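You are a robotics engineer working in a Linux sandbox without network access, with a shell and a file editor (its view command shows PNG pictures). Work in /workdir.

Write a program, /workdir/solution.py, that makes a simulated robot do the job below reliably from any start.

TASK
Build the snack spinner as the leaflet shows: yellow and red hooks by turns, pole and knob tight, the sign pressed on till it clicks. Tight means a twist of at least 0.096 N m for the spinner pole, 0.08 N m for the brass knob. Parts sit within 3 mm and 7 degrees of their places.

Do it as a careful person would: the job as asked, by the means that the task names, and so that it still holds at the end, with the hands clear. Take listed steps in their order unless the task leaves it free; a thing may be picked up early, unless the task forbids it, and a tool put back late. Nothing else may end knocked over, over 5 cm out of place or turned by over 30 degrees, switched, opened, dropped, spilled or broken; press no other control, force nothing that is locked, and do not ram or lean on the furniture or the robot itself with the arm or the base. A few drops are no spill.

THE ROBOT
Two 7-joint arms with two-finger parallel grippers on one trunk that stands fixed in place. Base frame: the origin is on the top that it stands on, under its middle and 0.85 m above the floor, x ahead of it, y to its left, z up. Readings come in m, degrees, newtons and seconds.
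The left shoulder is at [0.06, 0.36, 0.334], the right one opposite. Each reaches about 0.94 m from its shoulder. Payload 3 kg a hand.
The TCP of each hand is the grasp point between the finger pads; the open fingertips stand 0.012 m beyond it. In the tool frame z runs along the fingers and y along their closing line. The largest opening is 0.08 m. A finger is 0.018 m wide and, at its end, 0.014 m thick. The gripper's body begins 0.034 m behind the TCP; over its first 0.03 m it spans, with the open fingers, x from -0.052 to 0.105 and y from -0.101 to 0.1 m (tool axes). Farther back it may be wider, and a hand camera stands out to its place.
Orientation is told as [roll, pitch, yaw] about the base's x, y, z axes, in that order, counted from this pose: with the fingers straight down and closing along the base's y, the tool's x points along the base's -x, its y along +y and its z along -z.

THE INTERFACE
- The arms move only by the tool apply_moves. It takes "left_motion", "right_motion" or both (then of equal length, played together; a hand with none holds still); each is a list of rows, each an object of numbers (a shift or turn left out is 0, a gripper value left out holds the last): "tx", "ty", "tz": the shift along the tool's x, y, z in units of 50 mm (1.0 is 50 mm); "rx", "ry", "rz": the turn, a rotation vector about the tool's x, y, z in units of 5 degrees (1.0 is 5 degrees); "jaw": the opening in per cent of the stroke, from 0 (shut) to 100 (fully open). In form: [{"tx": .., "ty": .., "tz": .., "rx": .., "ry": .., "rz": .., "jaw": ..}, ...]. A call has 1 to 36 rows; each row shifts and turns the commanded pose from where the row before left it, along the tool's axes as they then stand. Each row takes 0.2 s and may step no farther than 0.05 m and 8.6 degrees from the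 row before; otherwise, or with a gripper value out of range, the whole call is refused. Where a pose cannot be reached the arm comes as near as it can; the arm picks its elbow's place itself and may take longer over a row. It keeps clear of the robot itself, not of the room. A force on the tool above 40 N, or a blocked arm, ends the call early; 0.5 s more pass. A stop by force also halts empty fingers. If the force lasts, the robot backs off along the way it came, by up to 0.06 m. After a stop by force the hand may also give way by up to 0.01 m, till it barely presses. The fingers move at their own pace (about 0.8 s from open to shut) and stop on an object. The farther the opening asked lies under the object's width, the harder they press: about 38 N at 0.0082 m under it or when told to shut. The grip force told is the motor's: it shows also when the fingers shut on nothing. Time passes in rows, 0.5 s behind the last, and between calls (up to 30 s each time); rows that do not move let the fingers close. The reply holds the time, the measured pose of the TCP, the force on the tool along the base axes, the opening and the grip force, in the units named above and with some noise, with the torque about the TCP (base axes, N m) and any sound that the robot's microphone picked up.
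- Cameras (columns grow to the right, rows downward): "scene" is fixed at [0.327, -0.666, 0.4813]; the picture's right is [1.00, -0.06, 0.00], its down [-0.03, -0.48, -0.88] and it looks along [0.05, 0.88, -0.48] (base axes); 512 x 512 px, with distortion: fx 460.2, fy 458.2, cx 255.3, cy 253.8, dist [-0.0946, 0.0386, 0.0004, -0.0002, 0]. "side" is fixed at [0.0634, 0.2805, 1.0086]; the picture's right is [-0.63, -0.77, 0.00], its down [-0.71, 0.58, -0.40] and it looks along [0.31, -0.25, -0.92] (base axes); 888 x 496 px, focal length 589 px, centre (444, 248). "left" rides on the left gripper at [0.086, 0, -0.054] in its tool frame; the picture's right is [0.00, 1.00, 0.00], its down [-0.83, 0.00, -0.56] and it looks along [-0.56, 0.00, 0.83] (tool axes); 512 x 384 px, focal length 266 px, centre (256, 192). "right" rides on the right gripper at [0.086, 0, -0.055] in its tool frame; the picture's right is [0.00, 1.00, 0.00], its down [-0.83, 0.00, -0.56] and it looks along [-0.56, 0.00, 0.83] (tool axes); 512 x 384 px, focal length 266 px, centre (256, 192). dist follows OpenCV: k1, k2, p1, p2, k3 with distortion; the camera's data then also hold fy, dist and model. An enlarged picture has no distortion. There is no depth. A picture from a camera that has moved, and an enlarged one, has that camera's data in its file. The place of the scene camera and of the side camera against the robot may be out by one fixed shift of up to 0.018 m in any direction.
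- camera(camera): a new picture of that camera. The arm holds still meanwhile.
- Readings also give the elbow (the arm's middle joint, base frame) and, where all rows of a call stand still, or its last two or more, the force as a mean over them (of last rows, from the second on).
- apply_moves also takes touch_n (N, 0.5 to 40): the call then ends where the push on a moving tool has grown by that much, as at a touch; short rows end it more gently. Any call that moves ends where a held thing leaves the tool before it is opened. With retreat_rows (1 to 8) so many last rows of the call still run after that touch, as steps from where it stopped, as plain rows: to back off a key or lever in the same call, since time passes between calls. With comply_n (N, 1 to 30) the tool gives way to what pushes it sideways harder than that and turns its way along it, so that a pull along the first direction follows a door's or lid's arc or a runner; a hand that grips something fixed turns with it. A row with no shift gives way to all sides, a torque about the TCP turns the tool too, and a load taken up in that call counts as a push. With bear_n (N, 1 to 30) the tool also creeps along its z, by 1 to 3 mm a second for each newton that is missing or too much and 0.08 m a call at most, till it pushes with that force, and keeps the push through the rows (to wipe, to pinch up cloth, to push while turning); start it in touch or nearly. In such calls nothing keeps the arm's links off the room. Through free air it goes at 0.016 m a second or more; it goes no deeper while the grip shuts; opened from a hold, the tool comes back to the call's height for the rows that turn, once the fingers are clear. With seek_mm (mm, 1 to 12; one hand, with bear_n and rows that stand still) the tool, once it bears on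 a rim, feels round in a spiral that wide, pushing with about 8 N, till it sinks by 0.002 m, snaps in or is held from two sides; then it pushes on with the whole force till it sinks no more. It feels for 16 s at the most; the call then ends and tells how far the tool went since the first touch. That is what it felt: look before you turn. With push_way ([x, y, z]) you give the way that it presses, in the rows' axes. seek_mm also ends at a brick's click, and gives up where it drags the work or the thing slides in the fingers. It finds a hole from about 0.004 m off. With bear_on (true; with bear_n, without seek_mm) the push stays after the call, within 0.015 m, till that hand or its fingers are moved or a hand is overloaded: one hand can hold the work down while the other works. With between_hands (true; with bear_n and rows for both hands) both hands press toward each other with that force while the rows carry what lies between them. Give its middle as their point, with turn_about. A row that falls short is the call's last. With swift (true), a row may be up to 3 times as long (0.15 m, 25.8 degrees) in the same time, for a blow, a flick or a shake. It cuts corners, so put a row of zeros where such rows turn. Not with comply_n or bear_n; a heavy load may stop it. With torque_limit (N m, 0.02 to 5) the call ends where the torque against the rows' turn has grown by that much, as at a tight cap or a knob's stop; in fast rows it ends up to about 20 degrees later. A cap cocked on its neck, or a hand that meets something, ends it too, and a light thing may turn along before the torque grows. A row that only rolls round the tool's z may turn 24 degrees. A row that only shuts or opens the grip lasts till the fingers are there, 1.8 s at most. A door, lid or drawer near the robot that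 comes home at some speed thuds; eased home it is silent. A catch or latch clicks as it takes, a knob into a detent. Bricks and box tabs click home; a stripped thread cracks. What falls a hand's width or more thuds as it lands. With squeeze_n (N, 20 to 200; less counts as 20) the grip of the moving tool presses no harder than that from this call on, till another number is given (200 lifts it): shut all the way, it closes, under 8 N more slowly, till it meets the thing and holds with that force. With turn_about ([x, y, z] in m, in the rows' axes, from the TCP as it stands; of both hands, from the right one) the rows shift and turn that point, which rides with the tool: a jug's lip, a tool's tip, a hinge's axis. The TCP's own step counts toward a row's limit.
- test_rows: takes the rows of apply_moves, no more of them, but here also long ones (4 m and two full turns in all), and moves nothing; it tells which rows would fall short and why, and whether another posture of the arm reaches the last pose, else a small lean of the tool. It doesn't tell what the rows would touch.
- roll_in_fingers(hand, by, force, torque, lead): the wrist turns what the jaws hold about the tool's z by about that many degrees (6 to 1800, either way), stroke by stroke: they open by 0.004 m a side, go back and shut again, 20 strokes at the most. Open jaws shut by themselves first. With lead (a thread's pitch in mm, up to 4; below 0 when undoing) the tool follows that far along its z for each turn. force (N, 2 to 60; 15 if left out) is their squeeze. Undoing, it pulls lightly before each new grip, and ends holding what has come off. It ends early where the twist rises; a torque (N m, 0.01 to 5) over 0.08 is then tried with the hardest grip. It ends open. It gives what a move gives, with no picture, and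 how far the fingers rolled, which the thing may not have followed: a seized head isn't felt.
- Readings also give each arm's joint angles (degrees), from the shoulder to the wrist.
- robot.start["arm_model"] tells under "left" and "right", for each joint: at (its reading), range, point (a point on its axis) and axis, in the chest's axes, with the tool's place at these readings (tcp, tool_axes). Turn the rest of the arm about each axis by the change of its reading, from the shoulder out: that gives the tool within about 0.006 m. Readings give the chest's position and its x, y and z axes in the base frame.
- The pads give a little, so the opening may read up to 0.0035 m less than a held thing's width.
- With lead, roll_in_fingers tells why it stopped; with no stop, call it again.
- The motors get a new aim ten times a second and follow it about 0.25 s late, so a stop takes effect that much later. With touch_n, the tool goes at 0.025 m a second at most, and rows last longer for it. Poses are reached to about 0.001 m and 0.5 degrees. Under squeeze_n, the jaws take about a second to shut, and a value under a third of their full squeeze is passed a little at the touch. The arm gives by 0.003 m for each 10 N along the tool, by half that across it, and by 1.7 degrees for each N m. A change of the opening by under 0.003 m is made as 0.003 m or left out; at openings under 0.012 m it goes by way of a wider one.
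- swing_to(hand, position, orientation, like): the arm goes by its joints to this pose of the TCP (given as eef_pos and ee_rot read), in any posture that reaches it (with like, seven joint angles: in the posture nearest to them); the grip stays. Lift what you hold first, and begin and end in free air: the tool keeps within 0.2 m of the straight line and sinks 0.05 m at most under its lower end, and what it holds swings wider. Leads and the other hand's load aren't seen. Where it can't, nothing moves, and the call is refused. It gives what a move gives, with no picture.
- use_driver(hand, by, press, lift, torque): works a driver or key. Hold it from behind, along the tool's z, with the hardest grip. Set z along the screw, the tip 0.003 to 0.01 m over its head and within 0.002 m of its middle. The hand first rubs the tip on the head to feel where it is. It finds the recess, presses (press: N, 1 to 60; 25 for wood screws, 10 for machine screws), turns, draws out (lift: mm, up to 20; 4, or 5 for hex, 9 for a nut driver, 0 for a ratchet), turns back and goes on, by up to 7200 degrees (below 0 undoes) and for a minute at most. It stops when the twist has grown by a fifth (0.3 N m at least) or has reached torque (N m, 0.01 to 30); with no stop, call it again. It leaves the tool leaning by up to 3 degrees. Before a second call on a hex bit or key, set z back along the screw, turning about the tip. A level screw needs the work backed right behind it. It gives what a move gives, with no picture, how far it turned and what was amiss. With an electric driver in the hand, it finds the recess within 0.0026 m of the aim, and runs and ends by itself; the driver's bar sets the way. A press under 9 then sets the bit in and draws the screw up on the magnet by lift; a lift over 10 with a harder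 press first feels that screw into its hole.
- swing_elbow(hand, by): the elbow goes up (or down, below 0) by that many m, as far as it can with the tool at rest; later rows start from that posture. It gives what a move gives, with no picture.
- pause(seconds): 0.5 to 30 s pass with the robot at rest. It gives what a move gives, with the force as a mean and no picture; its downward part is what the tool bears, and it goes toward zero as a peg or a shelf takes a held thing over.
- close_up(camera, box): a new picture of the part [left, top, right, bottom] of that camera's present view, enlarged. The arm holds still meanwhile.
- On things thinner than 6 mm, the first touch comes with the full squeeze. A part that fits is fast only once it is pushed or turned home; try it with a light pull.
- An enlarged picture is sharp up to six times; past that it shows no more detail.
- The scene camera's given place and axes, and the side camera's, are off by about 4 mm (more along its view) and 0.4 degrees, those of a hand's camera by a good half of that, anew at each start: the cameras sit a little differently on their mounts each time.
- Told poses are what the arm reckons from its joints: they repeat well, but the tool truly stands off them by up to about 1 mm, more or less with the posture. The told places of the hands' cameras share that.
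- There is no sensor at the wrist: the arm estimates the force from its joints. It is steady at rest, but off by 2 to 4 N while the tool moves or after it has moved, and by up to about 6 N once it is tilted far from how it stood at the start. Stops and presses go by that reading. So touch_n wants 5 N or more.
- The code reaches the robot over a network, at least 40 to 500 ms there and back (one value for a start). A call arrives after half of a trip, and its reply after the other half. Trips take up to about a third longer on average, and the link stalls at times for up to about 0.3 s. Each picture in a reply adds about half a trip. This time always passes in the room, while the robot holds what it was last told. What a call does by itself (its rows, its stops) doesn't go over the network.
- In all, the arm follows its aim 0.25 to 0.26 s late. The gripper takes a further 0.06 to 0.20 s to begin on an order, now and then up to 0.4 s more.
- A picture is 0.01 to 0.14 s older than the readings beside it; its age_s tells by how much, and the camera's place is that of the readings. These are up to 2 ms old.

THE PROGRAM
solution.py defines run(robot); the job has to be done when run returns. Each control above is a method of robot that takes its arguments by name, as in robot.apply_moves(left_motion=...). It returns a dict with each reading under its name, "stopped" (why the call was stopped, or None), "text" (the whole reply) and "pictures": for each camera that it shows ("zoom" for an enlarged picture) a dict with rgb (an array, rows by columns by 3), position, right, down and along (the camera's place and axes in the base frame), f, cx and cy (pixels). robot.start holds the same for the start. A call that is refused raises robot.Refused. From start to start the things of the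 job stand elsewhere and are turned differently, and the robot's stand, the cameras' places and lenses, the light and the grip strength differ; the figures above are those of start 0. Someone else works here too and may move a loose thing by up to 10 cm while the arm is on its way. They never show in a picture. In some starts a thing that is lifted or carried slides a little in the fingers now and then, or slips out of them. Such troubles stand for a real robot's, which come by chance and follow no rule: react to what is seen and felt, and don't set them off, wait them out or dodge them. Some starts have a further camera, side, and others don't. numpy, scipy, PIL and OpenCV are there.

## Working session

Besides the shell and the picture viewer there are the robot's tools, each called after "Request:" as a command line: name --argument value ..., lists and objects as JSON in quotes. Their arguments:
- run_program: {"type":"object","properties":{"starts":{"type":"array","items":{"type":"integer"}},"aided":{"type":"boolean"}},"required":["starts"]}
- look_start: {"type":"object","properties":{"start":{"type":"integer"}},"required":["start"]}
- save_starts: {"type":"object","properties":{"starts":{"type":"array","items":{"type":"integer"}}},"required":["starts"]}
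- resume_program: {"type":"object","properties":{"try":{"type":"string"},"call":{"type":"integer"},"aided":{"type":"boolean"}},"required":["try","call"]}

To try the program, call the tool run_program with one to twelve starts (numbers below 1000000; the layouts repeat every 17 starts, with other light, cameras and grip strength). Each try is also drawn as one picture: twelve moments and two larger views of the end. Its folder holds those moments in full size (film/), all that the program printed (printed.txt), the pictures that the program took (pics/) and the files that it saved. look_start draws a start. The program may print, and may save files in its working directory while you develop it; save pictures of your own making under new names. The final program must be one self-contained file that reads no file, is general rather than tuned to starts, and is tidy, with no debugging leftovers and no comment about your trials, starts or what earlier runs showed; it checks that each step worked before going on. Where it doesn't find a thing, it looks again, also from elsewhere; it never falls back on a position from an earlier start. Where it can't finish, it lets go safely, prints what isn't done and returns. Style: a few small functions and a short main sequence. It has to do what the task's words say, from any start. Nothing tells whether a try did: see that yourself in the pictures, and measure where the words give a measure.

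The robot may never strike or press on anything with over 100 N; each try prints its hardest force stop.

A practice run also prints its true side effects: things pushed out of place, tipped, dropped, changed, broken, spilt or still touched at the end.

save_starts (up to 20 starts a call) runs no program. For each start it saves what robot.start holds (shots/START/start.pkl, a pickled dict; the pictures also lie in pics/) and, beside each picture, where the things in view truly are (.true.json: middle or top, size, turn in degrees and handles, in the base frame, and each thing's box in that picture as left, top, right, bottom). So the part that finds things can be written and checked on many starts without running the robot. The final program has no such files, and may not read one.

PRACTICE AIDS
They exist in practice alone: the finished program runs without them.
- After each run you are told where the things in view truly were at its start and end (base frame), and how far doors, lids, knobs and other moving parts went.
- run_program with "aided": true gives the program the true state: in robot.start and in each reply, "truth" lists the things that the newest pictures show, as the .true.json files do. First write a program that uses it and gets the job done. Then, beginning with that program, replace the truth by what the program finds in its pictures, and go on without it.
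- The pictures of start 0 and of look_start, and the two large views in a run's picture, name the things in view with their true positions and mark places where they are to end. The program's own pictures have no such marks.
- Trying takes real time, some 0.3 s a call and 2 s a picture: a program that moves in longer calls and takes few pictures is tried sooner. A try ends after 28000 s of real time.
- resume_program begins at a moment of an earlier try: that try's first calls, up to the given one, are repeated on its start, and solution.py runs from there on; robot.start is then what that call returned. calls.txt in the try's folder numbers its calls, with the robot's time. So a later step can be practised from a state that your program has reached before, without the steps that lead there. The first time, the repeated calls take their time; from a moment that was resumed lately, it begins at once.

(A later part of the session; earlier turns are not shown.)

View /tmp/m.png

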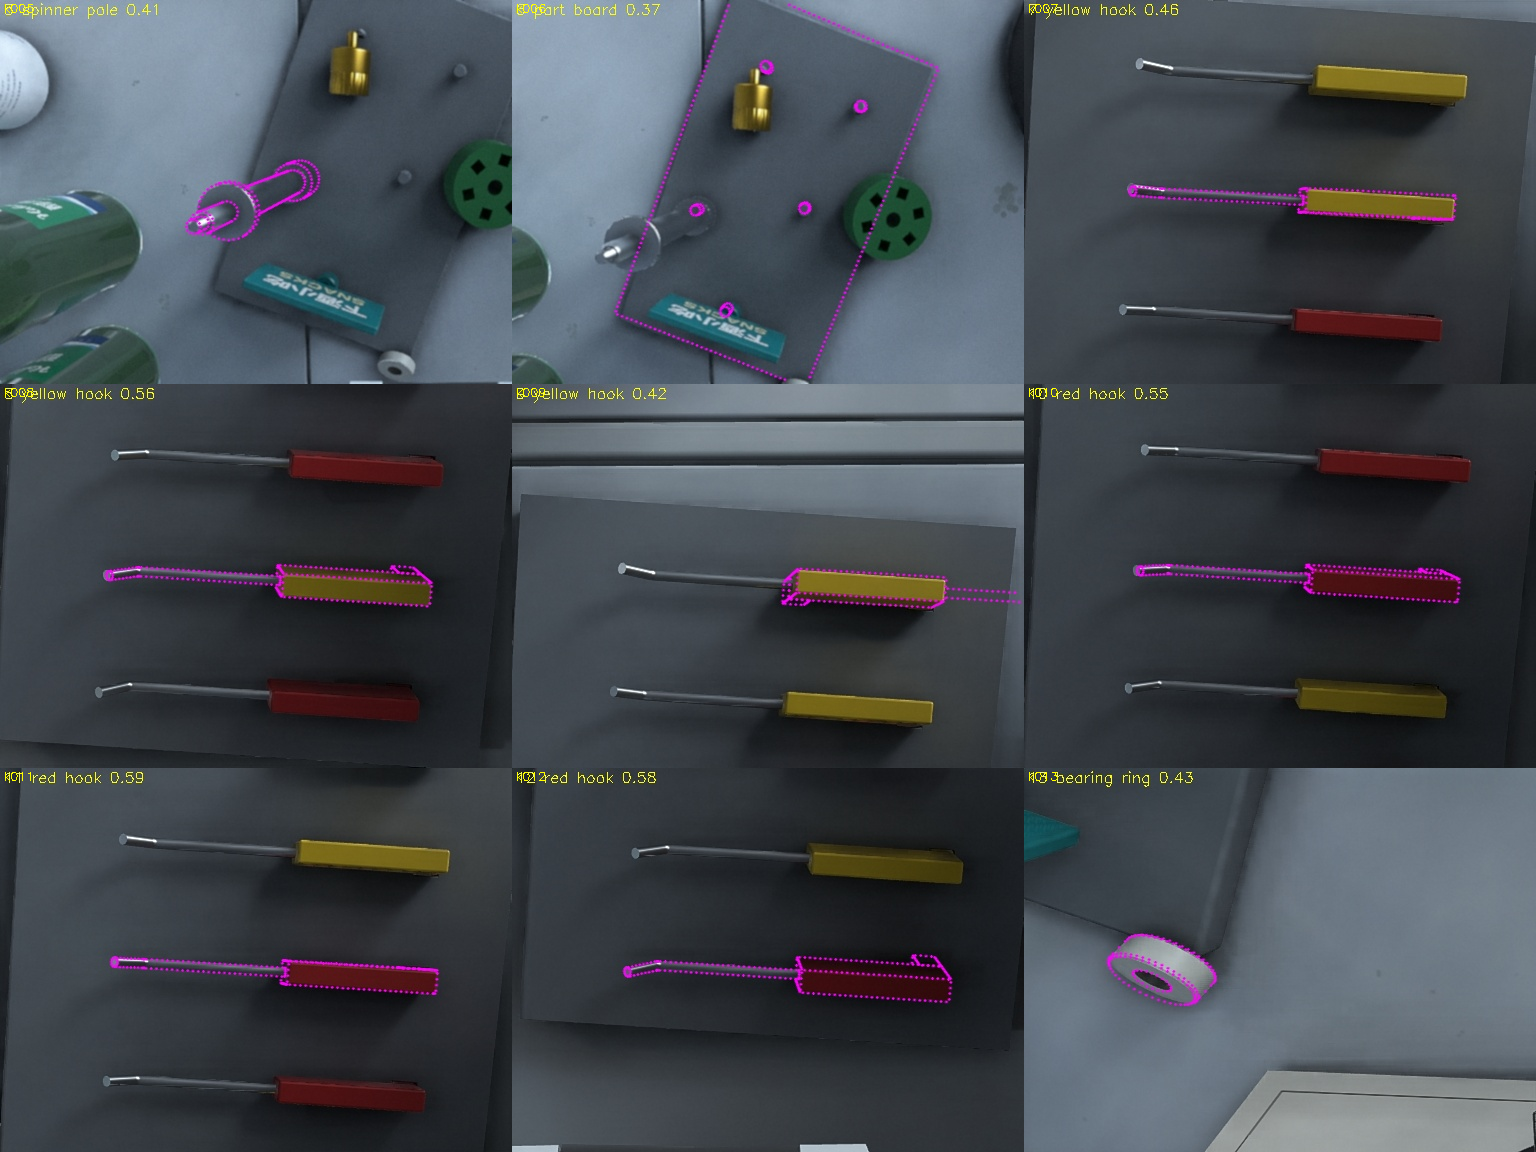

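```bash
cd /workdir && ls runs | head -60 | tr '\n' ' '; echo; cut -c1-330 runs/027*/printed.txt | head -90
```

```text
002_start0 003_start0 004_start0 005_start0 006_start3 007_start12 007_start3 007_start4 007_start8 008_start20 008_start3 009_start3 010_start3 011_start3 012_start3 013_start3 014_start3 015_start3 016_start3 017_start3 018_start3 019_start3 020_start3 021_start3 022_start3 023_start3 024_start3 025_start3 026_start3 027_start3 028_start3 029_start3 030_start3 031_start3 032_start3 033_start3 034_start3 035_start3 036_start3 037_start3 038_start3 039_start3 040_start3 041_start0 041_start1 041_start2 041_start4 041_start5 041_start6 042_start10 042_start11 042_start12 042_start13 042_start14 042_start15 042_start16 042_start3 042_start7 042_start8 042_start9 
cal left 0.88 [-0.69  0.8  -0.8 ] [-0.   -0.    0.07]
cal right 0.81 [ 1.87 -0.37 -4.37] [0.04 0.04 0.02]
== checkpoint 0 call 5 t 1.6
grip spinner pole right 1.36 tilt 0.0 [ 28. -19.   3. 156.   1.  42.  87.]
  locate spinner pole 0.71 [ 389.11 -163.67    9.84] [ 0.67  0.08 -0.16] [-0.1 -0.1 -0. ]
  shut t=18 [ 389.5 -163.7  175.1] F [ 0.4  1.5 -0.3] w 9.9 g 29.1 | None | 
  at [-26.  13.  92. 131. -17.  50. -16.] [ 0.   0.  59.5] [64.95 37.5  29.5 ]
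  held spinner pole 0.65 [-0.38  0.19  0.55] [-0.1  0.   0. ] [0.65 0.62 0.47 0.64 0.65]
  locate spinner foot 0.77 [274.21 103.61   0.11] [0.16 0.41 0.11] [0. 0. 0.]
    0.2,-0.6,-17.4 0.5,-0.4,-16.1 -0.7,0.1,-14.6 0.6,-0.2,-13.2 -0.6,0.1,-11.4 0.7,-0.0,-9.7 -0.6,0.4,-8.5 0.5,0.1,-7.1 0.5,0.4,-5.9
  down t=43 [273.9 103.8 191. ] F [-0.5 -0.2 -0.4] w 9.9 g 29.1 | stopped in row 2 (right hand): the force on the tool changed by as muc | 
  left [ 0.84 -0.5   1.17]
  stroke 0 0.0 [274.4 103.3 191.7] [(-57.0, 0.122), (-131.0, 0.018)] 0
  stroke 1 0.0 [273.5 103.6 191. ] [(-177.0, 0.121), (-131.0, 0.018)] 0
  stroke 2 0.03 [274.5 103.5 191. ] [(63.0, 0.121), (-131.0, 0.018)] 0
  stroke 3 -0.01 [274.  103.7 190.8] [(-57.0, 0.12), (-131.0, 0.018)] 0
  stroke 4 -0.01 [273.9 103.6 190. ] [(-177.0, 0.12), (-131.0, 0.018)] 0
  stroke 5 -0.01 [273.9 103.6 190.6] [(63.0, 0.119), (-131.0, 0.018)] 0
  stroke 6 -0.02 [274.  103.7 191.1] [(-57.0, 0.119), (-131.0, 0.018)] 0
  stroke 7 -0.04 [273.7 102.6 191.1] [(-177.0, 0.119), (-131.0, 0.018)] 0
  stroke 8 0.13 [274.5 103.  190.9] [(69.0, 0.118), (-131.0, 0.018)] 0
  stroke 9 0.14 [274.  104.  191.4] [(63.0, 0.118), (-132.0, 0.018)] 0
== checkpoint 1 call 125 t 149.9
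grip bearing ring left 5.29 tilt 30.0 [ 48.  29.  26. 125. -72.  43. -49.]
  locate bearing ring 0.85 [ 258.59 -151.9    10.33] [ 1.07 -0.49  0.33] [-0.3  0.1  0. ]
  shut t=172 [ 256.3 -151.8   27.5] F [-0.3  0.1  0. ] w 24.3 g 29.1 | None | 
  at [ 37. -14.  22. 139.  -9.  81. -26.] [17.68 17.68 92.  ] [17.68 17.68 62.  ]
  held bearing ring 0.74 [-0.77 -0.2   0.1 ] [ 0.   0.  -0.1] [0.74 0.74 0.45 0.48]
  locate spinner foot 0.61 [274.27 104.91  -0.48] [-1.02 -0.8  -0.59] [0.2 0.2 0. ]
    0.5,0.1,-50.1 -0.6,0.2,-48.8 -0.1,0.3,-47.5 0.9,-0.2,-45.7 -0.2,0.3,-44.7 -0.5,-0.4,-42.9 0.7,-0.5,-41.2 -0.1,0.0,-40.0 -0.1,0.0,-38.5
  down t=196 [273.9 102.8 189.5] F [-2.3  1.2  2.2] w 24.3 g 29.0 | stopped in row 2 (left hand): the force on the tool changed by as much | 
  left [-0.14  0.54 -1.12]
== checkpoint 2 call 163 t 198.7
grip spinner hub right 2.28 tilt 0.0 [ 44.   9.  -2. 156.   1.  15.  23.]
  locate spinner hub 0.9 [356.12 -94.98  10.1 ] [-0.02  0.12  0.1 ] [-0.  -0.  -0.4]
  shut t=215 [355.7 -95.1  26.5] F [1.  0.5 0.6] w 57.4 g 29.0 | None | 
  at [  5.  15.  59. 116. -15.  57.  38.] [-19.41  72.44  84.  ] [-19.41  72.44  54.  ]
  held spinner hub 0.84 [-0.54 -0.34  0.51] [0.2 0.1 0.4] [0.84 0.84 0.84 0.84 0.38]
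  locate spinner foot 0.63 [274.88 103.97   0.51] [0.3  1.08 0.99] [ 0.   0.1 -0. ]
    -0.1,0.0,-42.7 0.4,-0.1,-40.8 0.1,0.0,-39.5 0.3,-0.2,-37.6 -0.6,0.1,-36.4 0.1,-0.3,-34.7 0.2,-0.4,-33.4 0.1,-0.2,-31.9 -0.7,0.3,-30.5
  down t=239 [273.6 103.6 196.4] F [ 1.   0.9 -0.2] w 57.4 g 28.8 | stopped in row 2 (right hand): the force on the tool changed by as muc | 
  left [-0.59  0.05  0.62]
== checkpoint 3 call 198 t 241.5
grip brass knob left 4.6 tilt 0.0 [ 45.  33.  18. 116. -18.  33. -65.]
  locate brass knob 0.63 [ 306.71 -185.02   21.61] [ 1.39  0.76 -1.13] [ 0.1 -0.4  0. ]
  shut t=261 [ 319.4 -175.1   22.2] F [-3.   1.8  3.7] w 25.5 g 28.9 | None | 
  at [ 21.  19.   4. 122.  35. 123.  23.] [-25.   0.  57.] [-75.   0.  27.]
  held brass knob 0.59 [-0.51  0.03 -0.08] [ 0.  -0.4  0.5] [0.59 0.59 0.5  0.41 0.59]
  locate spinner foot 0.76 [274.37 104.24   1.04] [-0.42 -0.39  0.53] [-0.   0.   0.1]
    -1.2,-0.1,-14.5 -0.2,-0.6,-13.6 0.2,0.4,-11.7 -0.4,-0.6,-10.5 0.3,0.5,-9.4 0.2,0.0,-7.5 0.2,-0.1,-6.4 0.0,-0.3,-4.7 0.2,-0.6,-3.4
  down t=285 [272.7 103.8 224.6] F [-3.4  0.9  0.1] w 25.1 g 28.7 | stopped in row 2 (left hand): the force on the tool changed by as much | 
  left [ 0.35  0.03 -0.05]
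== checkpoint 4 call 236 t 287.5
grip brass knob right 0.86 tilt 0.34 [-31.  17.  99. 130. -21.  55. -73.]
  locate brass knob 0.6 [272.71 104.27 207.62] [ 0.44 -0.36 -0.41] [-0.  -1.3  0. ]
  stroke 0 0.05 [273.3 104.6 225.8] [(-144.0, 0.23), (-132.0, 0.018)] 0
  stroke 1 0.01 [274.4 104.3 225.3] [(96.0, 0.229), (-132.0, 0.018)] 0
  stroke 2 -0.05 [274.6 104.1 225. ] [(-25.0, 0.229), (-132.0, 0.018)] 0
  stroke 3 0.04 [274.7 104.1 225.1] [(-145.0, 0.229), (-132.0, 0.018)] 0
  stroke 4 0.0 [273.6 104.5 225.5] [(95.0, 0.228), (-132.0, 0.018)] 0
  stroke 5 -0.06 [273.1 104.6 225.5] [(-26.0, 0.228), (-132.0, 0.018)] 0
  stroke 6 0.04 [273.2 104.7 225.3] [(-147.0, 0.228), (-132.0, 0.018)] 0
  stroke 7 0.01 [275.  104.4 225.3] [(95.0, 0.227), (-132.0, 0.018)] 0
  stroke 8 0.02 [273.7 104.5 225.8] [(-27.0, 0.227), (-132.0, 0.018)] 0
  stroke 9 0.01 [274.7 104.3 225.2] [(-147.0, 0.227), (-132.0, 0.018)] 0
  stroke 10 0.13 [273.2 104.3 225.7] [(93.0, 0.226), (-132.0, 0.018)] 0
  stroke 11 0.0 [275.  104.3 224.7] [(-30.0, 0.226), (-132.0, 0.018)] 0
  stroke 12 -0.02 [272.9 104.3 225.9] [(-151.0, 0.226), (-132.0, 0.018)] 0
  stroke 13 -0.03 [275.  104.5 225.5] [(88.0, 0.225), (-132.0, 0.018)] 0
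  stroke 14 -0.02 [274.5 104.2 225.1] [(-32.0, 0.225), (-132.0, 0.018)] 0
  stroke 15 0.01 [274.7 103.9 226. ] [(-153.0, 0.225), (-132.0, 0.018)] 0
  stroke 16 -0.05 [274.7 104.3 226. ] [(86.0, 0.224), (-132.0, 0.018)] 0
  stroke 17 0.08 [273.  105.1 225.3] [(-24.0, 0.224), (-132.0, 0.018)] 0
  stroke 18 0.15 [272.  103.4 225.7] [(-24.0, 0.224), (-132.0, 0.018)] 0
  stroke 19 0.17 [273.5 104.4 226.3] [(-24.0, 0.224), (-132.0, 0.018)] 0
== checkpoint 5 call 424 t 537.8
```

```bash
cd /workdir && cut -c1-260 runs/040*/printed.txt | tail -50
```

```text
  locate spinner 0.5 [273.59 104.54   0.04] [-0.31 -1.72  0.01] [0.  0.  0.1]
  locate spinner 0.47 [273.58 104.79   0.43] [-0.18  0.17  0.39] [0.  0.1 0.1]
    -0.2,-0.1,-22.9(0) -0.2,-0.3,-22.1(1) -0.2,-0.2,-20.3(0) -0.3,0.4,-19.0(0) 0.5,0.3,-17.2(1) -0.2,-0.0,-16.1(1) -0.3,-0.1,-14.0(0) -0.2,-0.1,-13.0(-0) -0.3,-0.0,-11.6(-0) -0.7,-0.1,-9.5(0) -0.5,-0.4,-6.9(0) -0.3,-0.0,-3.9(1) -0.6,0.1,-3.3(3) -1.4,-0.1,-2.8(
  down t=891 [309.8 113.5 223. ] F [-0.2  2.7  4.3] w 6.8 g 29.3 | None | 
  hub -45.0 -45.54 1
== checkpoint 10 call 687 t 893.8
slide {np.float64(0.0): np.float64(1.475373065621886), np.float64(0.01): np.float64(3.883834967038679), np.float64(0.02): np.float64(4.2775683865830745), np.float64(0.03): np.float64(4.685730248267834), np.float64(0.04): np.float64(5.094427645574795)}
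hub [1.98 2.   2.07 2.42 2.96 4.15 4.17 4.   2.74 2.37 2.08 2.03] [3] 3
refused left [  8. -22.  26. 147.  29.  76.  32.] [  0. -60.   0. 125.   0.  85. -45.]
refused left [  4. -41.  13. 136.  15.  80.  -7.] [  0. -60.   0. 125.   0.  85. -45.]
grip hook right 0.95 tilt 14.64 [ 60.   7.  -1. 117.  11.  66.  39.]
  locate hook 0.59 [295.8  109.36 202.55] [ 4.94 -0.65 -0.03] [ 0.  -0.1  0.1]
  guided t=918 [283.  143.7 218.5] F [ 1.5 -1.1 -2.4] w 12.2 g 0.0 | None | 
grip hook right 0.71 tilt 14.57 [ 35.  15.  34. 109. -10.  73.  -1.]
  locate hook 0.68 [279.48 120.85 202.53] [-5.84 -1.58  0.04] [-0.   0.2  0.5]
  guided t=934 [265.1 140.7 218.6] F [ 2.3  1.4 -1.5] w 11.8 g 0.1 | None | 
refused right [ 18. -24.  18. 119.  -8.  78. -34.] [  0. -60.   0. 125.   0.  85. -45.]
refused right [ 10. -42.   9. 122.  -4.  81. -39.] [  0. -60.   0. 125.   0.  85. -45.]
  rows [  7. -60.  -2. 125.  -5.  85. -41.] [ 0.35  0.1  -0.04] None
grip hook left 2.24 tilt 14.89 [ 29.  11. -30. 152. -28.  21. -65.]
  locate hook 0.74 [470.59 405.33  21.08] [-0.92 -4.07  0.04] [ 0.  -0.3  4.4]
  shut t=958 [471.7 387.5  37.3] F [-0.6  1.7 -0.5] w 6.8 g 29.1 | None | 
  at [ 71. -30.   1. 150. -15.  68. -57.] [50.   0.  99.6] [50.   0.  69.6]
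  held hook 0.75 [-4.13  0.08  4.5 ] [-0.1  5.   0.4]
  locate spinner 0.4 [273.52 104.75   0.7 ] [-0.06  0.01  0.28] [ 0.   0.  -6.4]
  locate spinner 0.39 [273.51 104.82   0.69] [ 0.03  0.06 -0.01] [ 0.  0. -0.]
    -0.0,-0.4,-23.3(0) 0.3,0.3,-21.7(0) -0.4,0.5,-19.9(1) -0.4,0.5,-19.0(1) 0.2,-0.0,-17.1(1) 0.1,-0.4,-15.5(0) 0.1,-0.0,-13.9(1) -0.1,-0.2,-12.6(1) 0.0,-0.3,-10.9(2) 0.1,-0.1,-8.1(0) 0.1,-0.0,-4.8(1) 0.1,0.2,-2.1(2) 0.0,0.2,-0.4(1) -0.2,-0.5,1.1(0) -0.1,-0.1,
  down t=1002 [246.   83.7 221.4] F [-2.6 -0.7  3.4] w 6.8 g 29.0 | None | 
  hub 38.0 38.01 3
== checkpoint 11 call 762 t 1004.8
grip snack sign right 0.7 tilt 0.0 [ 17.   9.  14. 146.  -5.  25. -57.]
  locate snack sign 0.62 [ 449.23 -116.86    9.96] [ 0.97  2.19 -0.04] [-0.7 -0.7  1.2]
  shut t=1022 [ 449.4 -116.1   64.8] F [1.4 1.1 0.2] w 6.1 g 28.9 | None | 
  at [  53.  -15.   15.  133.    4.   61. -153.] [-50.    0.   53.8] [-50.    0.   23.8]
  held snack sign 0.41 [-0.14  0.02  0.43] [ 0.1  0.2 -0.3]
  locate spinner 0.47 [274.91 104.62   0.5 ] [ 0.98 -1.01 -0.2 ] [ 0.   0.  -0.2]
  locate spinner 0.45 [274.77 104.65   0.21] [-0.1   0.11 -0.28] [0. 0. 0.]
    0.1,0.1,-20.9(0) 0.3,0.0,-19.4(-0) -0.0,0.0,-17.9(0) 0.1,-0.1,-16.4(0) 0.1,-0.3,-15.1(0) 0.5,0.7,-13.4(1) 0.4,-0.1,-11.9(1) -0.3,0.2,-10.3(1) -0.2,-0.1,-8.6(1) -0.1,0.0,-7.3(0) 0.1,0.1,-4.3(0) -0.4,-0.3,-2.1(0) -0.4,-0.4,-1.9(3) -0.5,-0.5,-1.8(8)
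  down t=1066 [274.2 104.3 289.4] F [1.4 0.6 1.2] w 6.1 g 29.3 | None | 
  bear 10 t=1067 [273.8 103.8 288.2] F [-0.8 -3.3  8.8] w 6.1 g 28.8 | None | heard: snap
[273.95 104.01 233.77]
  bear 15 t=1069 [274.  103.7 288.2] F [-3.2 -4.1 16.5] w 6.1 g 28.7 | None | 
[274.15 103.91 233.77]
  bear 20 t=1070 [274.  103.8 288.2] F [-3.5 -5.  18.5] w 6.1 g 28.7 | None | 
[274.23 104.07 233.77]
  bear 25 t=1072 [273.9 103.9 288.1] F [-2.9 -7.2 24.6] w 6.1 g 29.3 | None | 
[274.2  104.23 233.67]
  bear 30 t=1074 [274.  104.  288.1] F [-3.5 -9.4 28.8] w 6.1 g 28.6 | None | 
[274.4  104.52 233.68]
== checkpoint 12 call 809 t 1077.3
```

```bash
cd /workdir && grep -l roll_in_fingers runs/*/solution.py; for d in $(grep -l roll_in_fingers runs/*/calls.txt); do echo $d; grep roll_in_fingers $d | cut -c1-200 | head -5; grep -i -E "roll|twist" $(dirname $d)/printed.txt | cut -c1-400 | head -8; done
```

```text
runs/010_start3/solution.py
runs/011_start3/solution.py
runs/017_start3/solution.py
runs/010_start3/calls.txt
45 54.1 s roll_in_fingers
47 56.5 s roll_in_fingers
49 59.0 s roll_in_fingers
roll t=54 [273.8 104.  202.8] F [ 0.  -0.2 -0.1] M [0.32 0.11 0.07] w 0.0 g 17.6 | the grip shut on nothing | fingers rolled: 0.0 strokes: 0 stopped: the grip shut on nothing
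roll t=56 [273.8 104.  202.8] F [ 0.  -0.1 -0.1] M [0.32 0.11 0.07] w 0.0 g 17.3 | the jaws are shut, and hold nothing | fingers rolled: 0.0 strokes: 0 stopped: the jaws are shut, and hold nothing
roll t=59 [273.8 104.  202.8] F [ 0.  -0.1 -0.1] M [0.32 0.11 0.08] w 0.0 g 17.5 | the jaws are shut, and hold nothing | fingers rolled: 0.0 strokes: 0 stopped: the jaws are shut, and hold nothing
runs/011_start3/calls.txt
32 100.3 s roll_in_fingers
34 127.0 s roll_in_fingers
roll t=100 [274.9 105.8 190.1] F [-0.4  0.7 -1. ] M [ 0.21  0.02 -0.03] w 0.0179 g 0.1 | None | fingers rolled: 532.0 strokes: 9
roll t=127 [274.5 107.  195.5] F [ 0.6  0.9 -1.4] M [0.01 0.07 0.12] w 0.0574 g 0.2 | the twist at the wrist rose to the torque asked for | fingers rolled: 2.0 strokes: 2 stopped: the twist at the wrist rose to the torque asked for
runs/013_start3/calls.txt
32 100.3 s roll_in_fingers
34 127.0 s roll_in_fingers
runs/014_start3/calls.txt
32 100.3 s roll_in_fingers
34 127.0 s roll_in_fingers
runs/015_start3/calls.txt
32 100.3 s roll_in_fingers
34 127.0 s roll_in_fingers
runs/016_start3/calls.txt
32 100.3 s roll_in_fingers
34 127.0 s roll_in_fingers
runs/017_start3/calls.txt
34 52.0 s roll_in_fingers
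36 65.9 s roll_in_fingers
38 79.8 s roll_in_fingers
40 93.8 s roll_in_fingers
42 107.9 s roll_in_fingers
runs/018_start3/calls.txt
34 52.0 s roll_in_fingers
36 65.9 s roll_in_fingers
38 79.8 s roll_in_fingers
40 93.8 s roll_in_fingers
42 107.9 s roll_in_fingers
runs/019_start3/calls.txt
34 52.0 s roll_in_fingers
36 65.9 s roll_in_fingers
38 79.8 s roll_in_fingers
40 93.8 s roll_in_fingers
42 107.9 s roll_in_fingers
-0.1 0.13 0.08 0.01 twist 0.12 0.07 -88.0
0.04 0.24 0.21 0.13 twist 0.11 0.08 -88.0
0.02 0.05 0.01 -0.1 twist 0.15 0.11 -88.0
-0.03 0.23 0.19 0.03 twist 0.2 0.16 -88.0
-0.01 0.18 0.14 0.04 twist 0.14 0.1 -88.0
0.12 0.29 0.3 0.1 twist 0.19 0.2 -88.0
```

```bash
cd /workdir && for r in 011 017 018 019; do echo == $r; cut -c1-250 runs/${r}_start3/printed.txt | tail -22; done; sed -n '/^def run/,$p' runs/019_start3/solution.py | head -60
```

```text
== 011
cal left 0.8836 [-0.7631  0.8812 -0.833 ] [0.0372 0.0239 0.0662]
cal right 0.7949 [ 1.7811 -0.4963 -4.491 ] [0.0238 0.0742 0.0922]
look 0.7207 [ 389.0351 -163.6995    9.9224] [ 0.0351 -0.6995 -0.0776] [-0. -0.  0.]
at t=12 [ 388.8 -163.6  175.9] F [ 1.  -0.4 -1.6] M [0.2  0.17 0.05] w 0.0802 g 0.0 | None | 
lift t=16 [ 389.1 -163.8  246.1] F [ 0.8  0.1 -3.2] M [ 0.15  0.02 -0.13] w 0.0099 g 29.1 | None | 
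in hand 0.6509 [-0.4567 -0.143  -0.4452] [-0.1735 -0.0567 -0.0022]
look 0.7928 [274.0694 103.4748   0.0064] [ 0.0694 -0.5252  0.0064] [ 0.  0. -0.]
over t=26 [273.7 103.  204.9] F [ 0.4  1.  -1.7] M [0.08 0.25 0.04] w 0.0099 g 29.4 | None | 
touch t=31 [274.  103.5 192.4] F [ 1.3  0.5 -0.3] M [ 0.16  0.35 -0.07] w 0.0099 g 28.4 | stopped in row 9 (right hand): the force on the tool changed | 
seek t=36 [274.1 103.4 192.3] F [ 0.5  1.3 -0.2] M [ 0.24  0.32 -0.16] w 0.0099 g 28.8 | stopped in row 3 (right hand): it sank and bears again, or i | the right tool went since the first touch: [0.0, -0.0003, 0.0]
roll t=100 [274.9 105.8 190.1] F [-0.4  0.7 -1. ] M [ 0.21  0.02 -0.03] w 0.0179 g 0.1 | None | fingers rolled: 532.0 strokes: 9
roll t=127 [274.5 107.  195.5] F [ 0.6  0.9 -1.4] M [0.01 0.07 0.12] w 0.0574 g 0.2 | the twist at the wrist rose to the torque asked for | fingers rolled: 2.0 strokes: 2 stopped: the twist at the wrist rose to the torque asked for
== 017
 t37 [273.8 103.6 192.4] yaw -0.4 Mz -0.18 -87.0 0.122 -131.0 [0.274, 0.104] [52. 13. 67.] None None []
0 t52 [273.6 103.5 191.8] yaw -0.4 Mz 0.04 154.0 0.122 -131.0 [0.274, 0.104] [49. 16. 68.] 120.0 None []
1 t65 [273.5 103.4 191.3] yaw -0.3 Mz 0.06 34.0 0.121 -131.0 [0.274, 0.104] [47. 18. 68.] 120.0 None []
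2 t79 [273.9 103.3 190.8] yaw -0.5 Mz 0.01 -85.0 0.121 -131.0 [0.274, 0.104] [46. 20. 69.] 120.0 None []
3 t93 [274.  103.4 190.2] yaw -0.7 Mz -0.03 155.0 0.12 -131.0 [0.274, 0.104] [44. 21. 70.] 120.0 None []
4 t107 [274.2 103.5 189.5] yaw -0.8 Mz 0.03 37.0 0.12 -131.0 [0.274, 0.104] [43. 22. 70.] 120.0 None []
5 t121 [274.  103.5 189.1] yaw -1.0 Mz -0.08 -82.0 0.12 -131.0 [0.274, 0.104] [42. 23. 71.] 120.0 None []
6 t135 [274.6 103.3 188.2] yaw -1.4 Mz 0.13 164.0 0.119 -131.0 [0.274, 0.104] [41. 24. 70.] 120.0 None []
7 t150 [273.8 103.2 188.7] yaw -1.5 Mz 0.04 44.0 0.119 -131.0 [0.274, 0.104] [41. 24. 71.] 120.0 None []
8 t167 [273.7 103.1 188. ] yaw -1.5 Mz 0.11 -71.0 0.118 -131.0 [0.274, 0.104] [40. 25. 70.] 120.0 None []
9 t183 [272.3 102.2 189.1] yaw -1.0 Mz -0.04 -74.0 0.118 -132.0 [0.274, 0.104] [39. 26. 69.] 120.0 None []
10 t198 [271.8 102.7 188.8] yaw -0.8 Mz -0.05 -76.0 0.118 -132.0 [0.274, 0.104] [39. 26. 68.] 120.0 None []
11 t213 [270.7 101.7 188.3] yaw -0.6 Mz -0.09 -76.0 0.118 -132.0 [0.275, 0.104] [38. 27. 68.] 120.0 None []
12 t228 [270.9 103.1 189.8] yaw -1.2 Mz 0.12 -76.0 0.118 -132.0 [0.275, 0.104] [37. 28. 67.] 120.0 None []
13 t244 [270.4 102.1 189.4] yaw -1.4 Mz 0.05 -76.0 0.118 -132.0 [0.275, 0.104] [37. 28. 67.] 120.0 None []
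== 018
0 [275.1 104.1 180.9] yaw 28.6 Mz 0.28 w 0.027 -88.0 -132.0 None []
1 [275.4 104.3 180.9] yaw 26.7 Mz 0.31 w 0.027 -88.0 -132.0 None []
2 [275.2 104.2 180.9] yaw 24.9 Mz 0.31 w 0.027 -88.0 -132.0 None []
3 [275.7 104.3 180.9] yaw 22.6 Mz 0.3 w 0.027 -88.0 -132.0 None []
4 [275.3 104.  180.9] yaw 20.6 Mz 0.21 w 0.027 -88.0 -132.0 None []
5 [275.6 104.1 180.9] yaw 18.6 Mz 0.13 w 0.027 -88.0 -132.0 None []
6 [275.7 104.1 180.9] yaw 16.8 Mz 0.17 w 0.027 -88.0 -132.0 None []
7 [275.7 104.2 180.9] yaw 14.5 Mz 0.09 w 0.027 -88.0 -132.0 None []
8 [275.8 104.1 180.9] yaw 12.7 Mz 0.11 w 0.027 -88.0 -132.0 None []
9 [275.8 104.1 180.9] yaw 10.6 Mz 0.19 w 0.027 -88.0 -132.0 None []
10 [275.7 104.2 180.8] yaw 8.7 Mz 0.29 w 0.027 -88.0 -132.0 None []
11 [275.9 104.2 180.8] yaw 6.9 Mz 0.35 w 0.027 -88.0 -132.0 None []
12 [275.8 104.1 180.9] yaw 4.6 Mz 0.28 w 0.027 -88.0 -132.0 None []
13 [275.9 104.  180.9] yaw 2.6 Mz 0.18 w 0.027 -88.0 -132.0 None []
14 [275.7 103.9 180.8] yaw 0.6 Mz 0.07 w 0.027 -88.0 -132.0 None []
15 [276.  104.  180.8] yaw -1.6 Mz -0.02 w 0.027 -88.0 -132.0 None []
16 [275.8 104.  180.8] yaw -3.5 Mz 0.03 w 0.027 -88.0 -132.0 None []
17 [276.3 104.2 180.8] yaw -5.3 Mz 0.07 w 0.027 -88.0 -132.0 None []
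18 [276.3 104.1 180.8] yaw -7.3 Mz 0.12 w 0.027 -88.0 -132.0 None []
19 [276.3 104.1 180.7] yaw -9.3 Mz 0.14 w 0.027 -88.0 -132.0 None []
20 [276.4 104.2 180.7] yaw -11.2 Mz 0.21 w 0.027 -88.0 -132.0 None []
21 [276.4 104.2 180.7] yaw -13.0 Mz 0.22 w 0.027 -88.0 -132.0 None []
== 019
cal left 0.843 [-0.5164  0.9005 -0.4864] [-0.0086 -0.0215 -0.01  ]
look 0.6444 [275.7697 104.4553  21.6743] [ 0.7697  0.4553 -0.3257] [-0.  0. -0.]
-0.1 0.13 0.08 0.01 twist 0.12 0.07 -88.0
0.04 0.24 0.21 0.13 twist 0.11 0.08 -88.0
0.02 0.05 0.01 -0.1 twist 0.15 0.11 -88.0
-0.03 0.23 0.19 0.03 twist 0.2 0.16 -88.0
-0.01 0.18 0.14 0.04 twist 0.14 0.1 -88.0
0.12 0.29 0.3 0.1 twist 0.19 0.2 -88.0
hook t=374 [444.8 374.2  35.8] F [-1.3  1.6  0.4] M [ 0.2  -0.15 -0.04] w 0.0068 g 28.8 | None | 
up t=376 [444.8 373.5  61. ] F [-0.6  1.  -0.4] M [ 0.19 -0.1  -0.17] w 0.0068 g 28.9 | None | 
def run(robot):
    c=Cell(robot); L,R=c.arms
    R.camera_error=pose([0.00178,-0.0005,-0.0045],np.radians([0.02,0.07,0.09]))
    calibrate(L)
    R.jaws(0.05)
    p=look(R,POLE,shift(0.275,0.104,0.022),(0,0,0.16),0.04,(3e-3,3e-3,2e-3,0,0,0))
    g=p@shift(z=0.166)@turn(Z,30)@DOWN
    for k in range(6):
        R.move(g); R.settle(g); R.jaws(0,28); a=R.rows([{}]*3); m0=R.read('torque')[2]
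        R.rows([{'rz':1}]*4+[{}]*3); m1=R.read('torque')[2]; R.rows([{}]*3); m2=R.read('torque')[2]
        R.jaws(0.02); R.rows([{}]*3); m3=R.read('torque')[2]
        debug(m0,m1,m2,m3,'twist',m1-m3,m2-m3,truths(c)['spinner pole']['yaw'])
    R.move(shift(z=0.06)@R.tool)
    c.extra=[cylinder(0.014,0,0.215,shift(0.275,0.106)),box((0,1),(-1,1),(0,0.055)),cylinder(0.05,0,0.08,shift(0.447,-0.116))]
    P=np.array([0.325,0.354,0.025])
    L.go([shift(0.5,0.38,0.42)@DOWN])
    R.go([eye_at([0.33,-0.12,0],az,el,0.3,0) for az in (180,150) for el in (75,65)]); c.snap(R,'board',[0.357,-0.12,0],0.12)
    R.go([eye_at([0.33,-0.12,0],az,el,0.3,0) for az in (90,60) for el in (55,65)]); c.snap(R,'board',[0.357,-0.12,0],0.12)
    R.go([shift(0.35,-0.15,0.4)@DOWN])
    P=np.array([0.445,0.354,0.025])
    for azs,el in (((180,150,-150,120),80),((0,-20,20),45),((-90,-60,-120),50),((90,60,120),55)):
        try: L.go([eye_at(P,az,el,d,r) for d in (0.17,0.22,0.28) for az in azs for r in (0,60,-60,90,-90)],np.repeat([0,1,2.],5*len(azs)))
        except Trouble as e: print(e,el); continue
        c.snap(L,'hook',P,0.05); c.snap(L,'hookboard')
    g=shift(0.445,0.374,0.036)@turn(Z,90)@DOWN
    gs=[g,g@turn(Z,180)]
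    i=L.go([shift(z=0.06)@x for x in gs]); g=gs[i]; L.jaws(0.02); c.snap(L,'pre')
    L.move(g); L.settle(g); c.snap(L,'at'); L.jaws(0); say(L,'hook'); L.move(shift(z=0.025)@g,0.004); say(L,'up'); L.move(shift(z=0.1)@g); c.snap(L,'heldhook')
    L.load=[box((-0.08,0.08),(-0.005,0.005),(-0.01,0.03))]
    L.go([shift(0.45,0.25,0.3)@turn(Z,y)@DOWN for y in (0,10,-10)])
    P=L.tool[:3,3]
    for el in (5,25,-15):
        try: R.go([eye_at(P,az,el,d,r) for d in (0.17,0.22) for az in (-90,-80,-100) for r in (0,90,-90,180)])
        except Trouble as e: print(e,el); continue
        c.snap(R,'side',P,0.06); c.snap(R,'peg',P+[0.02,0,-0.012],0.03); c.snap(R,'peg',P+[-0.02,0,-0.012],0.03)
    c.save()
```

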